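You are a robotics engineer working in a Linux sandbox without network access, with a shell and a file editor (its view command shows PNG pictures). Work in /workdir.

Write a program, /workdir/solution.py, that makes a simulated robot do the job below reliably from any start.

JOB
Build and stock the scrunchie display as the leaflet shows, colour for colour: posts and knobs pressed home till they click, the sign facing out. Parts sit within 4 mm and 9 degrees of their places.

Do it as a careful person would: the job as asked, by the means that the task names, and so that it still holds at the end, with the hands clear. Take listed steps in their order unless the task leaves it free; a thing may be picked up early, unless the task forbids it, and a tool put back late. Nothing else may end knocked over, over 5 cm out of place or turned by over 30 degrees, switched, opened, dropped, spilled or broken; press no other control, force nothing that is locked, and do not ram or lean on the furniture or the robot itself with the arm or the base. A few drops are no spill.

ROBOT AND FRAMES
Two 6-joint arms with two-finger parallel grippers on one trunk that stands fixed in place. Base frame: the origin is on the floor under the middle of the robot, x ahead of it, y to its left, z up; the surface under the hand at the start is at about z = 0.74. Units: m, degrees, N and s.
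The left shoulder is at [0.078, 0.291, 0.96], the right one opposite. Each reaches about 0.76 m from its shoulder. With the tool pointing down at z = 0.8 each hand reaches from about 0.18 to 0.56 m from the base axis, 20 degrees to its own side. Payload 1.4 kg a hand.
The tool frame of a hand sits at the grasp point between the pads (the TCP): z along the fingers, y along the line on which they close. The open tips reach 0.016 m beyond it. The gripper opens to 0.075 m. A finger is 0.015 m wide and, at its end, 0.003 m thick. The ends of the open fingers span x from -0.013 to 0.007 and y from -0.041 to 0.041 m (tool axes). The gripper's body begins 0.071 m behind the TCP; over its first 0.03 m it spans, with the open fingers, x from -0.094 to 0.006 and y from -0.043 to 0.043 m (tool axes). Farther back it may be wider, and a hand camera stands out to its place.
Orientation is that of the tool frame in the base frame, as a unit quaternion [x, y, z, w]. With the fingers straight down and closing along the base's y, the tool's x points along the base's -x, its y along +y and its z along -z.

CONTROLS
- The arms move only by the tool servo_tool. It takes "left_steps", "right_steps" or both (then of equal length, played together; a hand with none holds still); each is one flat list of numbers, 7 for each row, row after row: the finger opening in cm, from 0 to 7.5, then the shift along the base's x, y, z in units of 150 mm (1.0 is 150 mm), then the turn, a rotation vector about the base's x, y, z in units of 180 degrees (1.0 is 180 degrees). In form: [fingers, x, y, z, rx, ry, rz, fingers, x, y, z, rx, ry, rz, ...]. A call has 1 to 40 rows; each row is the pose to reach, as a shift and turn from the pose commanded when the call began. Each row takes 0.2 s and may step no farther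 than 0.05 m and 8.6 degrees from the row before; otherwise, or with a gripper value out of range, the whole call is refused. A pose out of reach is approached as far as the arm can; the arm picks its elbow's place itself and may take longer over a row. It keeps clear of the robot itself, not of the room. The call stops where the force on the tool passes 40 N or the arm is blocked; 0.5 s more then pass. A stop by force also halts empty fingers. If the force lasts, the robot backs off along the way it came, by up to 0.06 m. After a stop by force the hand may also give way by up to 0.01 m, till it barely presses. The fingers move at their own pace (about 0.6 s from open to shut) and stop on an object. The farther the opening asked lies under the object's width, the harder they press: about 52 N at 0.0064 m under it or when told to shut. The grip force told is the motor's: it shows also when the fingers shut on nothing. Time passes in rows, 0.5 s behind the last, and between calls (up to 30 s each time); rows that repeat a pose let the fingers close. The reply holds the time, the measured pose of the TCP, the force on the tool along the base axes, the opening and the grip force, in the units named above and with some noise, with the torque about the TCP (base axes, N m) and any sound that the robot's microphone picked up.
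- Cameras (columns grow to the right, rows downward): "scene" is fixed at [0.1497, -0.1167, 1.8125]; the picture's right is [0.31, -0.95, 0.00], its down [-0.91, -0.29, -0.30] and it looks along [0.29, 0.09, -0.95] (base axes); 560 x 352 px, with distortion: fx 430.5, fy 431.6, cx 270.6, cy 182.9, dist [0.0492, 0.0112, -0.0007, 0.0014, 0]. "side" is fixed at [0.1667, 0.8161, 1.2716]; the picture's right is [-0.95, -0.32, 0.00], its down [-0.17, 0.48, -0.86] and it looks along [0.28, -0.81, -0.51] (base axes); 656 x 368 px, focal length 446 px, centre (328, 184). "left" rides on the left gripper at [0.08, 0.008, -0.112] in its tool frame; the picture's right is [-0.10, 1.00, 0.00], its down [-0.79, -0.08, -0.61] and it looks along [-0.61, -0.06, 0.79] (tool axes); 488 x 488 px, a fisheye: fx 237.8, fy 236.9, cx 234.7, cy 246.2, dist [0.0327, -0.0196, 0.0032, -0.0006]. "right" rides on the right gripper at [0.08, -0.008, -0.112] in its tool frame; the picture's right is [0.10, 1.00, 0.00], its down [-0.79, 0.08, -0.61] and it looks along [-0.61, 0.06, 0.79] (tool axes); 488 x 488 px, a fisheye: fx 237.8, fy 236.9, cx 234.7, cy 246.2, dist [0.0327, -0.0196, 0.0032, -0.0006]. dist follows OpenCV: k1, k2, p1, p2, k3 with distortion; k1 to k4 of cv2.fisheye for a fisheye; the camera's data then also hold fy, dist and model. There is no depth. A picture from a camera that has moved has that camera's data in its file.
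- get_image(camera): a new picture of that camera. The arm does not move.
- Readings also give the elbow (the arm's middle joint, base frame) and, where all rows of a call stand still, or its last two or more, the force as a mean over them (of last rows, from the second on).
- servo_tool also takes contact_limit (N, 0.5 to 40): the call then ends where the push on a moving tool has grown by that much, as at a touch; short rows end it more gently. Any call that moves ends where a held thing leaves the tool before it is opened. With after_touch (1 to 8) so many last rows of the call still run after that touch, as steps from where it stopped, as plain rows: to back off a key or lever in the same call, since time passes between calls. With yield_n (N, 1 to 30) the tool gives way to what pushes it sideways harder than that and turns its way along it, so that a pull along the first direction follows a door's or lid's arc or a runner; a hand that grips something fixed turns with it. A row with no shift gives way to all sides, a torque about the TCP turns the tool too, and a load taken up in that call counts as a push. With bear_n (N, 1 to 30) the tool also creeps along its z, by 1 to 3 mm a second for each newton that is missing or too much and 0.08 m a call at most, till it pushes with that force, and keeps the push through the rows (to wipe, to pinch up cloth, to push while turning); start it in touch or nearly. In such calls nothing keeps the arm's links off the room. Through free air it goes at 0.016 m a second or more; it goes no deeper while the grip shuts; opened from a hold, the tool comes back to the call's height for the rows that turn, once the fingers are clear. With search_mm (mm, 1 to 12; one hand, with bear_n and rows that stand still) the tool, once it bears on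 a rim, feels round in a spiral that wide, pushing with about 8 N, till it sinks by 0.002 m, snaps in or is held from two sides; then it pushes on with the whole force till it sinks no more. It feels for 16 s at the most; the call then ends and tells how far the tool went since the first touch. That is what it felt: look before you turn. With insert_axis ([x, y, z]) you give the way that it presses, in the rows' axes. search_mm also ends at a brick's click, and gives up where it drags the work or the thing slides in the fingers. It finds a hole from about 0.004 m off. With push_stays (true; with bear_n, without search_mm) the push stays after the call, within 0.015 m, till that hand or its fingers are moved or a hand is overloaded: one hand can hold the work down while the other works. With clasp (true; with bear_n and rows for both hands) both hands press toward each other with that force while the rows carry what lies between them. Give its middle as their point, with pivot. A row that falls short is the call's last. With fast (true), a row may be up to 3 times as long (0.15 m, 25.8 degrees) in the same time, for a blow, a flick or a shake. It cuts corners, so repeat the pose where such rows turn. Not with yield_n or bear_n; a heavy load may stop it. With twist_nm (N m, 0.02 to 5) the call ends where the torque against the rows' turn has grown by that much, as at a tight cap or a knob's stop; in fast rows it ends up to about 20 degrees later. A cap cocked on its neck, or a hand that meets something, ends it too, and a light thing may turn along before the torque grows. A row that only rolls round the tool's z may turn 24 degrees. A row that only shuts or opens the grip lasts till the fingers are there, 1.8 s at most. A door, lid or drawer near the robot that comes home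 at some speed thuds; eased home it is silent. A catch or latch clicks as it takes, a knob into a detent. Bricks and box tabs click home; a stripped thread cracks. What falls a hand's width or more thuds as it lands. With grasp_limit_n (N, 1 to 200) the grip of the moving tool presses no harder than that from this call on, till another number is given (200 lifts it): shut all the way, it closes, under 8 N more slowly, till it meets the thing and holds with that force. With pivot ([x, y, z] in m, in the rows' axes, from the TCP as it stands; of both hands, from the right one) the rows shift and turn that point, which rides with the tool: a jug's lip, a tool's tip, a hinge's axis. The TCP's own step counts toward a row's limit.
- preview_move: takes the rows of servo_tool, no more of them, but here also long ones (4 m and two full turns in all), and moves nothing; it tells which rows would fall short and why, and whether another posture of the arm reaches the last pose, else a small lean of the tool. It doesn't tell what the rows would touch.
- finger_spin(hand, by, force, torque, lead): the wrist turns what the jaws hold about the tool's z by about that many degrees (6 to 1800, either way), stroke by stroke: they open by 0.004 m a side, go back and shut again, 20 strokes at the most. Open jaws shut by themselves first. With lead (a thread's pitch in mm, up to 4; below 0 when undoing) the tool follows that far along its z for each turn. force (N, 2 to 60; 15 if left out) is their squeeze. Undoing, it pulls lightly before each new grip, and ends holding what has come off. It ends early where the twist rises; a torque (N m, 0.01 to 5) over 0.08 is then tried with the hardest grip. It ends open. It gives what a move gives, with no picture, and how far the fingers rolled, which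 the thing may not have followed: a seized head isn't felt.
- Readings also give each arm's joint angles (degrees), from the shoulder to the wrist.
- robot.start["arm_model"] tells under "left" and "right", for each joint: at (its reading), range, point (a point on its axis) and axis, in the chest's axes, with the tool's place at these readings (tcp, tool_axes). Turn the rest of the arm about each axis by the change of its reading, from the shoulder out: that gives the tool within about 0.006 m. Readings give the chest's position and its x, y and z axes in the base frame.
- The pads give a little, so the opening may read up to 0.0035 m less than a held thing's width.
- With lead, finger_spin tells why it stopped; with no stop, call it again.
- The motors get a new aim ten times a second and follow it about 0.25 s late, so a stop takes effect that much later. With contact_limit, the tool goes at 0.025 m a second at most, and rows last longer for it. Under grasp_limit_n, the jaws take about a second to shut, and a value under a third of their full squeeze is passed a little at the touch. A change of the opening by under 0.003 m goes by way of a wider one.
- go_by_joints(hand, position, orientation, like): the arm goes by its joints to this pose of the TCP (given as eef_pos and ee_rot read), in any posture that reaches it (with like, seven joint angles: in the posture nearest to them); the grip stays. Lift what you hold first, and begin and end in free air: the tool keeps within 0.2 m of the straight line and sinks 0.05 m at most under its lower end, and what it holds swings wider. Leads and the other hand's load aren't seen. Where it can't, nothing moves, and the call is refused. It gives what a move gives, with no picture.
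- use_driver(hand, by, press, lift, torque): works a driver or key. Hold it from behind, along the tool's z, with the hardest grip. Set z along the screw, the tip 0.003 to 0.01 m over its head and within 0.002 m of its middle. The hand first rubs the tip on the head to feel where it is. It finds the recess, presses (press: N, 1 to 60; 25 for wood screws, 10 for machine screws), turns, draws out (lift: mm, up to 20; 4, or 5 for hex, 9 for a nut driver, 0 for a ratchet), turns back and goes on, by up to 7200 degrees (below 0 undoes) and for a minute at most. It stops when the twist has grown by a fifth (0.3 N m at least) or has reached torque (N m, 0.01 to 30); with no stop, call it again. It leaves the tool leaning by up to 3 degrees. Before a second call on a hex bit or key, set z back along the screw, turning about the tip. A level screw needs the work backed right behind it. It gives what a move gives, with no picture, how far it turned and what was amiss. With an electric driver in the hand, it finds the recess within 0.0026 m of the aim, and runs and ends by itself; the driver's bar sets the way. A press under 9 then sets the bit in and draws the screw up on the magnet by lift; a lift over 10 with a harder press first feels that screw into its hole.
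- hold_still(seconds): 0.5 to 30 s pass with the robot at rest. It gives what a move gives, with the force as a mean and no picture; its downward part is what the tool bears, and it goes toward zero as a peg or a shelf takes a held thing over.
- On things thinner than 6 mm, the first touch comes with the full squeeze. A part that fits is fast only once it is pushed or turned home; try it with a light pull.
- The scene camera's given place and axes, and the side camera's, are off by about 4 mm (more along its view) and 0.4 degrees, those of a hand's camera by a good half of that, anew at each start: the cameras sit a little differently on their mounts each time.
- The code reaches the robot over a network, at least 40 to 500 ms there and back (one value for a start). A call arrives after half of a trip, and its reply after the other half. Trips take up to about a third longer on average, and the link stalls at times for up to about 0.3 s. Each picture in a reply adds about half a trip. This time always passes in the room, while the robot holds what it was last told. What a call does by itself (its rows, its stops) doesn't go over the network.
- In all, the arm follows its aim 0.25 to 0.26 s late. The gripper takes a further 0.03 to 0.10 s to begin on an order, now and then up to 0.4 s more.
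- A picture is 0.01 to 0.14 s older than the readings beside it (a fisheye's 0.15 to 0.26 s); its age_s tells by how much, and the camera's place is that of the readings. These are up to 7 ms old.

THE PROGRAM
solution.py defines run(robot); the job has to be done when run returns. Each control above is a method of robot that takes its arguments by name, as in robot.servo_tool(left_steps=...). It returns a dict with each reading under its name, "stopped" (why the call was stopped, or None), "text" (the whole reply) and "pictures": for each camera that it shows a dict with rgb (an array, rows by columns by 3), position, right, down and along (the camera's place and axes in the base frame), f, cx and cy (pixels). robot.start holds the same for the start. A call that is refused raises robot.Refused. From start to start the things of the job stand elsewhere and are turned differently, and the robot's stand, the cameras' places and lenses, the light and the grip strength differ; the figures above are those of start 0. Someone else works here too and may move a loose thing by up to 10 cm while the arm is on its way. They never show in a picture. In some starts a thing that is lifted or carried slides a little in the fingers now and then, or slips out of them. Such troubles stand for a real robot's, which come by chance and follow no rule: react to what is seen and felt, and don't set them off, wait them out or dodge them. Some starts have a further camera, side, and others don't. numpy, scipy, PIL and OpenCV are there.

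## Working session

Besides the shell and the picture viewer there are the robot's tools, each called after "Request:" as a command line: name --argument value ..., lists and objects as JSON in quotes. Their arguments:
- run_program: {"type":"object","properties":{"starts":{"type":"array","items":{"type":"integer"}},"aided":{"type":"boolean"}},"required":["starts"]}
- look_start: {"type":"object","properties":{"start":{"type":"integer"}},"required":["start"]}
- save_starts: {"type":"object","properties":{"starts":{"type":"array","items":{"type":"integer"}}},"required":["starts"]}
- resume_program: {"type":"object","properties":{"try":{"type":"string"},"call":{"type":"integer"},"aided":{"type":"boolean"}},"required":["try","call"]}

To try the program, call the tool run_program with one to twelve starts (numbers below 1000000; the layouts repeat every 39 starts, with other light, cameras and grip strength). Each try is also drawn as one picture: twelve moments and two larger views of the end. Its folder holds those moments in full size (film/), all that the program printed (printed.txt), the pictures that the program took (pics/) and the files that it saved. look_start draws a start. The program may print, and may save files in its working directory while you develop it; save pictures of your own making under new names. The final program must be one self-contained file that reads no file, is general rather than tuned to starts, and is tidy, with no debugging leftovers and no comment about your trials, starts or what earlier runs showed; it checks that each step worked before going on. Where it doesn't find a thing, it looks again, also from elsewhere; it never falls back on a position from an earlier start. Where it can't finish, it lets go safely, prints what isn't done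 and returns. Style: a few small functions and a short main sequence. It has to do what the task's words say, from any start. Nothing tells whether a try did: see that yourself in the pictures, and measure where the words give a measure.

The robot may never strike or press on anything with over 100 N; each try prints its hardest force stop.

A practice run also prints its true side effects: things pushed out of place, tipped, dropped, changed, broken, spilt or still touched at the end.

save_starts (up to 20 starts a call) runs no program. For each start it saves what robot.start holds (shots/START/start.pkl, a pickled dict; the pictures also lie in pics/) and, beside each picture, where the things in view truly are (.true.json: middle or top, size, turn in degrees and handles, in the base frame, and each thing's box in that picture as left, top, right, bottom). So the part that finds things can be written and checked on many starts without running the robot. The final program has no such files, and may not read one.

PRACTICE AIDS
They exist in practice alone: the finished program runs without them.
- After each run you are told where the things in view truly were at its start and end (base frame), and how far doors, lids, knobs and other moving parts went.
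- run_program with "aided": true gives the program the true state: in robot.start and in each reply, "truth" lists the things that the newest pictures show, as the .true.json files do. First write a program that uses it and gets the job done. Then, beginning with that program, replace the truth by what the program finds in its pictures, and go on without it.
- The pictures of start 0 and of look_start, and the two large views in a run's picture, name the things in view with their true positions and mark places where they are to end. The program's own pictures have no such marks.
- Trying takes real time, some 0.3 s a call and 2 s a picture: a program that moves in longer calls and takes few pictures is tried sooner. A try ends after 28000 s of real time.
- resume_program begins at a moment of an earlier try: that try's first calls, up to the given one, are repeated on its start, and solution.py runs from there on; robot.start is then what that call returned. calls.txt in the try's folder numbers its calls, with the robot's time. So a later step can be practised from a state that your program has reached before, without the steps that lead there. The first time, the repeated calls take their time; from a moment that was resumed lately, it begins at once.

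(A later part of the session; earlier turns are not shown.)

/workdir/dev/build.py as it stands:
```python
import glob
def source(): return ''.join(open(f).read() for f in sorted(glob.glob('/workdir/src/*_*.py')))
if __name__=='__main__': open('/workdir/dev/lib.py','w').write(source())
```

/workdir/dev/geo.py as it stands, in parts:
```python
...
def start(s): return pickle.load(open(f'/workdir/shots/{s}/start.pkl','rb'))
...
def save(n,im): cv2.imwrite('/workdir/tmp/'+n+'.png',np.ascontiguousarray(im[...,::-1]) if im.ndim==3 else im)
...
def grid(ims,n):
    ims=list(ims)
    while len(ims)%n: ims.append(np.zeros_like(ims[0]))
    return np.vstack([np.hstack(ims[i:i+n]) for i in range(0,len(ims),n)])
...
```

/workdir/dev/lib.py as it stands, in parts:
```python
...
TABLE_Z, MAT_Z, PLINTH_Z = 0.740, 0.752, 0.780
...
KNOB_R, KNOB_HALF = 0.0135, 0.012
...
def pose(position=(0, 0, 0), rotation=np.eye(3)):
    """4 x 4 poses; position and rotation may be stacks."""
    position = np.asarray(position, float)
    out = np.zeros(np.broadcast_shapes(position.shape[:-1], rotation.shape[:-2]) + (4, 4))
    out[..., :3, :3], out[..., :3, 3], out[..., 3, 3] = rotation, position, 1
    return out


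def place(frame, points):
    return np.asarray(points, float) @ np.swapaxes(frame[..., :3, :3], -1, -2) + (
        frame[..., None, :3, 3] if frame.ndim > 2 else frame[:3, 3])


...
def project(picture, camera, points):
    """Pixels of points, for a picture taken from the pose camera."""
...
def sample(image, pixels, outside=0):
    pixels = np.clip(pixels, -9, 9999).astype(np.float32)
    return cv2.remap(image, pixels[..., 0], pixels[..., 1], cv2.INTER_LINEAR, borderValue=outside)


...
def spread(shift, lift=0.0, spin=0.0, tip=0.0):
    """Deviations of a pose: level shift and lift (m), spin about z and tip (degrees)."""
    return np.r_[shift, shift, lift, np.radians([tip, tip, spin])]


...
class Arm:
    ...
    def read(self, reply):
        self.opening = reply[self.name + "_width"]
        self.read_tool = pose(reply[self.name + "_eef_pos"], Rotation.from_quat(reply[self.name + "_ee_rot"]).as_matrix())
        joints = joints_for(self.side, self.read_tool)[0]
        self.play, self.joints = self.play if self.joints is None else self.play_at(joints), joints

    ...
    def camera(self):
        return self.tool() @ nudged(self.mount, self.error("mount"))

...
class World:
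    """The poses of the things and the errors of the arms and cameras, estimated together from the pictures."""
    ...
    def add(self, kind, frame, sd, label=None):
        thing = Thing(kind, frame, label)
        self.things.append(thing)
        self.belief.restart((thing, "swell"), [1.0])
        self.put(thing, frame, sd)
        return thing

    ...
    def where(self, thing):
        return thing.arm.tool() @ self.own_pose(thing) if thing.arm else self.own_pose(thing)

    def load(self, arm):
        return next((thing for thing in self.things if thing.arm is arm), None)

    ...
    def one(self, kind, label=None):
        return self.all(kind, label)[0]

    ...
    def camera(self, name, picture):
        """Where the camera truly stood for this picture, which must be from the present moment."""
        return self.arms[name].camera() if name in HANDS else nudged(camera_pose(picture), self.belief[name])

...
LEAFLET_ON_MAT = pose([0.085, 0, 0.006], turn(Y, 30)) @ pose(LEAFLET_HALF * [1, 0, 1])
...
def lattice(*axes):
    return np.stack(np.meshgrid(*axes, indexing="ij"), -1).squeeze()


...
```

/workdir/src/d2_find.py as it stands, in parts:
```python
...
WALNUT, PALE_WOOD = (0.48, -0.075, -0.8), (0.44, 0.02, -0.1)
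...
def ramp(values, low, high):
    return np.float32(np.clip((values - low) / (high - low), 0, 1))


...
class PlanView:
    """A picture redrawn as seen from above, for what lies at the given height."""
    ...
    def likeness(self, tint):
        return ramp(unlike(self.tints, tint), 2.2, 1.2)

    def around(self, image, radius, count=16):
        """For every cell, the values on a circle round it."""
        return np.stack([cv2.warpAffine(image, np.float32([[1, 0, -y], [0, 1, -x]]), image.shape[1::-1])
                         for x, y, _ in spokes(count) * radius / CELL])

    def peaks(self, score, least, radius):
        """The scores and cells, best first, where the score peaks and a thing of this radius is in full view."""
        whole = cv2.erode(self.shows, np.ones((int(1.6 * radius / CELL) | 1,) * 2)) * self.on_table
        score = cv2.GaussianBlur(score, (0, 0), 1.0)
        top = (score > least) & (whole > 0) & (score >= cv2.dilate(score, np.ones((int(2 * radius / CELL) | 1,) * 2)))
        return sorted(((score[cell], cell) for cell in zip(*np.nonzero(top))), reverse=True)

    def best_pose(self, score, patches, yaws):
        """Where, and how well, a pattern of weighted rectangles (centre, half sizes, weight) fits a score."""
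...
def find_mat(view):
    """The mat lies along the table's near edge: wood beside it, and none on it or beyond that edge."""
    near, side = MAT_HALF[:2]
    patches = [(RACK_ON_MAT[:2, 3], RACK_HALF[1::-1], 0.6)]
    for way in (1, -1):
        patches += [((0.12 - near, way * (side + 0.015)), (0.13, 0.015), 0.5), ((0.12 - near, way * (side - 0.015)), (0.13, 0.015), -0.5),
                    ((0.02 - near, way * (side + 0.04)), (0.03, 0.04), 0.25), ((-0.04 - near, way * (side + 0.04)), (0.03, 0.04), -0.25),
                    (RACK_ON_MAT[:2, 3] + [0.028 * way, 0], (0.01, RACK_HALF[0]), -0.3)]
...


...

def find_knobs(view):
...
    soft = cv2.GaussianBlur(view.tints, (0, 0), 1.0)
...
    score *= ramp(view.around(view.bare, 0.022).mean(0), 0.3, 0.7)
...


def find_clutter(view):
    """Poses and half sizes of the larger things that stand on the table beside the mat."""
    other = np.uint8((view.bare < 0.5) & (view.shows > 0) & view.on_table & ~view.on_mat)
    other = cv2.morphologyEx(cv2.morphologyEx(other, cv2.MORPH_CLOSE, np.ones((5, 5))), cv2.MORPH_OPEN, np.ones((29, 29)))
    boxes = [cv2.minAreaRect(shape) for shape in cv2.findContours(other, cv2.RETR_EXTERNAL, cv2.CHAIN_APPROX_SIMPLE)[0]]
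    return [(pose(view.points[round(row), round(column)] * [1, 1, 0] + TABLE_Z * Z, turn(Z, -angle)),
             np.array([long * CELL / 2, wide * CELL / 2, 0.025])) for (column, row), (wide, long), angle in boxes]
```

View /workdir/tmp/a.png

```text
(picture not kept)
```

```bash
cd /workdir; export OMP_NUM_THREADS=1 OPENBLAS_NUM_THREADS=1; python - <<'E'
p='src/d2_find.py'; s=open(p).read()
a=s.index('def find_knobs'); b=s.index('def find_clutter')
s=s[:a]+'''def find_knobs(view):
    """Knobs: small round patches of dark wood that stand out from the ground on every side."""
    soft = cv2.GaussianBlur(view.tints, (0, 0), 1.0)
    inside = view.around(soft, 0.007).mean(0)
    outside = view.around(soft, 0.02)
    rim = np.sort(outside[..., 2] - inside[..., 2] + abs(outside[..., 0] - inside[..., 0]), 0)[1:6].mean(0)
    score = ramp(rim, 0.1, 0.7) * view.around(view.likeness(WALNUT), 0.008).mean(0)
    score *= ramp(view.around(view.bare, 0.022).mean(0), 0.3, 0.7)
    return [(sure, view.points[cell], "knob", None) for sure, cell in view.peaks(score, 0.1, KNOB_R)]


'''+s[b:]
s=s.replace("return view.best_pose(view.likeness(PALE_WOOD), patches, np.arange(-6, 6.1, 1.5))","wood = ramp(view.tints[..., 0], 0.18, 0.32) * ramp(view.tints[..., 2], -0.7, -0.4)\n    return view.best_pose(wood, patches, np.arange(-6, 6.1, 1.5))")
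open(p,'w').write(s)
E
cd dev; python build.py; cat > t28.py <<'E'
from dbg import *
V=[v for v in pickle.load(open('../tmp/views.pkl','rb')) if v[2]=='scene' and v[0] in(0,5,21,33)]; ims=[]
for s,tag,name,pic,wt in V:
    class F: start=geo.start(s)
    w=World(F); mat=w.add('mat',pose([0.6,0,0.746]),spread(0.1)); v=PlanView(w,name,pic,MAT_Z); f,fr=find_mat(v)
    print(s,round(f,2),fr[:2,3],wt.where(wt.one('mat'))[:2,3])
    im=sample(pic['rgb'],project(pic,w.camera(name,pic),v.points)); im[v.shows==0]//=2
    ims+=[im[::-1,::-1],np.dstack([(255*(0.5+(ramp(v.tints[...,0],.18,.32)*ramp(v.tints[...,2],-.7,-.4)-0.5)*v.shows)).astype(np.uint8)]*3)[::-1,::-1]]
geo.save('a',cv2.resize(geo.grid(ims,4),None,fx=0.5,fy=0.5,interpolation=cv2.INTER_AREA))
E
python t28.py
```

```text
0 0.96 [0.814 0.032] [0.4921 0.0305]
5 1.06 [0.8   0.032] [0.4923 0.0306]
21 0.91 [0.49 0.13] [0.4925 0.1308]
33 1.1 [ 0.874 -0.014] [ 0.5428 -0.0194]
```

View /workdir/tmp/a.png

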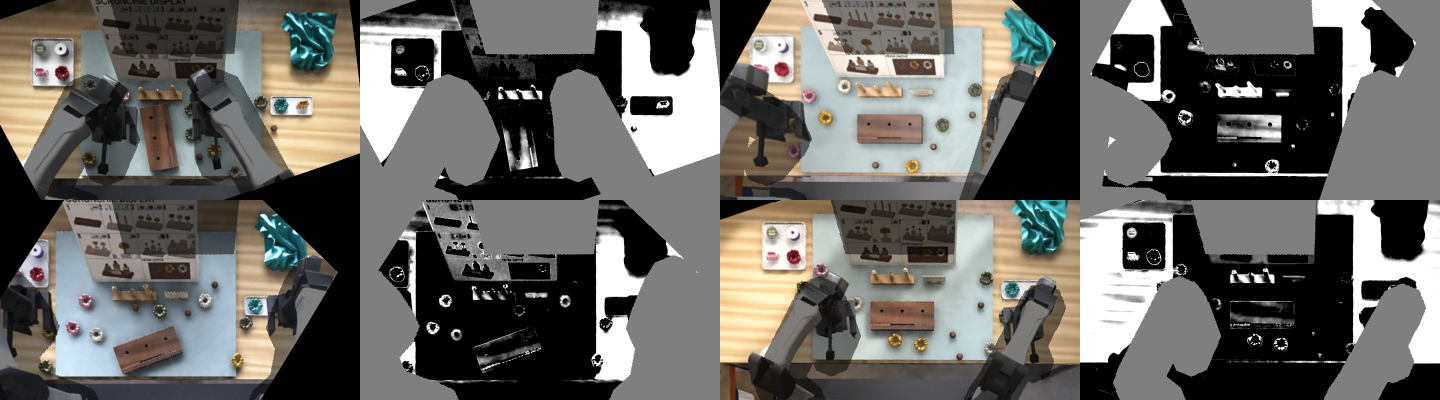

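```bash
cd /workdir; export OMP_NUM_THREADS=1 OPENBLAS_NUM_THREADS=1; ls runs/008_start22/pics/*.png | wc -l; grep -c get_image runs/008_start22/calls.txt; wc -l runs/008_start22/calls.txt; tail -3 runs/008_start22/calls.txt | cut -c1-200; tail -12 runs/008_start22/printed.txt | cut -c1-250; cd dev; cat > t29.py <<'E'
from dbg import *
V=[v for v in pickle.load(open('../tmp/views.pkl','rb')) if v[2]=='scene' and v[1]=='start' and v[0]<39]; ims=[]
for s,tag,name,pic,w in V:
    m=w.where(w.one('mat'))@LEAFLET_ON_MAT
    g=lattice([-0.03],np.linspace(.21,-.21,300),np.linspace(-0.06,-.16,90)).transpose(1,0,2)
    im=sample(pic['rgb'],project(pic,w.camera(name,pic),place(m,g))).astype(np.float32); im=np.clip(im/np.percentile(im,85,axis=(0,1))*230,0,255).astype(np.uint8); cv2.putText(im,str(s),(2,14),0,0.5,(255,0,0)); ims.append(im)
geo.save('a',geo.grid(ims,5))
E
python t29.py
```

```text
20
16
60 runs/008_start22/calls.txt
58 75.6 s get_image
59 79.7 s servo_tool
60 81.0 s servo_tool
spin -180.0 inf
Traceback (most recent call last):
  File "solution.py", line 60, in run
    knob=max(w.all('knob'),key=lambda t:w.where(t)[1,3]); grab(w,hand,knob,0.006*Z,20,0.05,200)
                                                          ~~~~^^^^^^^^^^^^^^^^^^^^^^^^^^^^^^^^^
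  File "solution.py", line 9, in grab
    w.grip[hand]=0.075; travel(w,hand,shifted(tool,rise*Z)); w.belief.loosen(t,spread(0.003)); look(w,hand,t); print(near(w,t))
                        ~~~~~~^^^^^^^^^^^^^^^^^^^^^^^^^^^^^
  File "/workdir/dev/lib.py", line 675, in travel
    raise Setback(f"the {hand} arm stopped on its way: {stopped}")
lib.Setback: the right arm stopped on its way: None
calls 60 real 144
```

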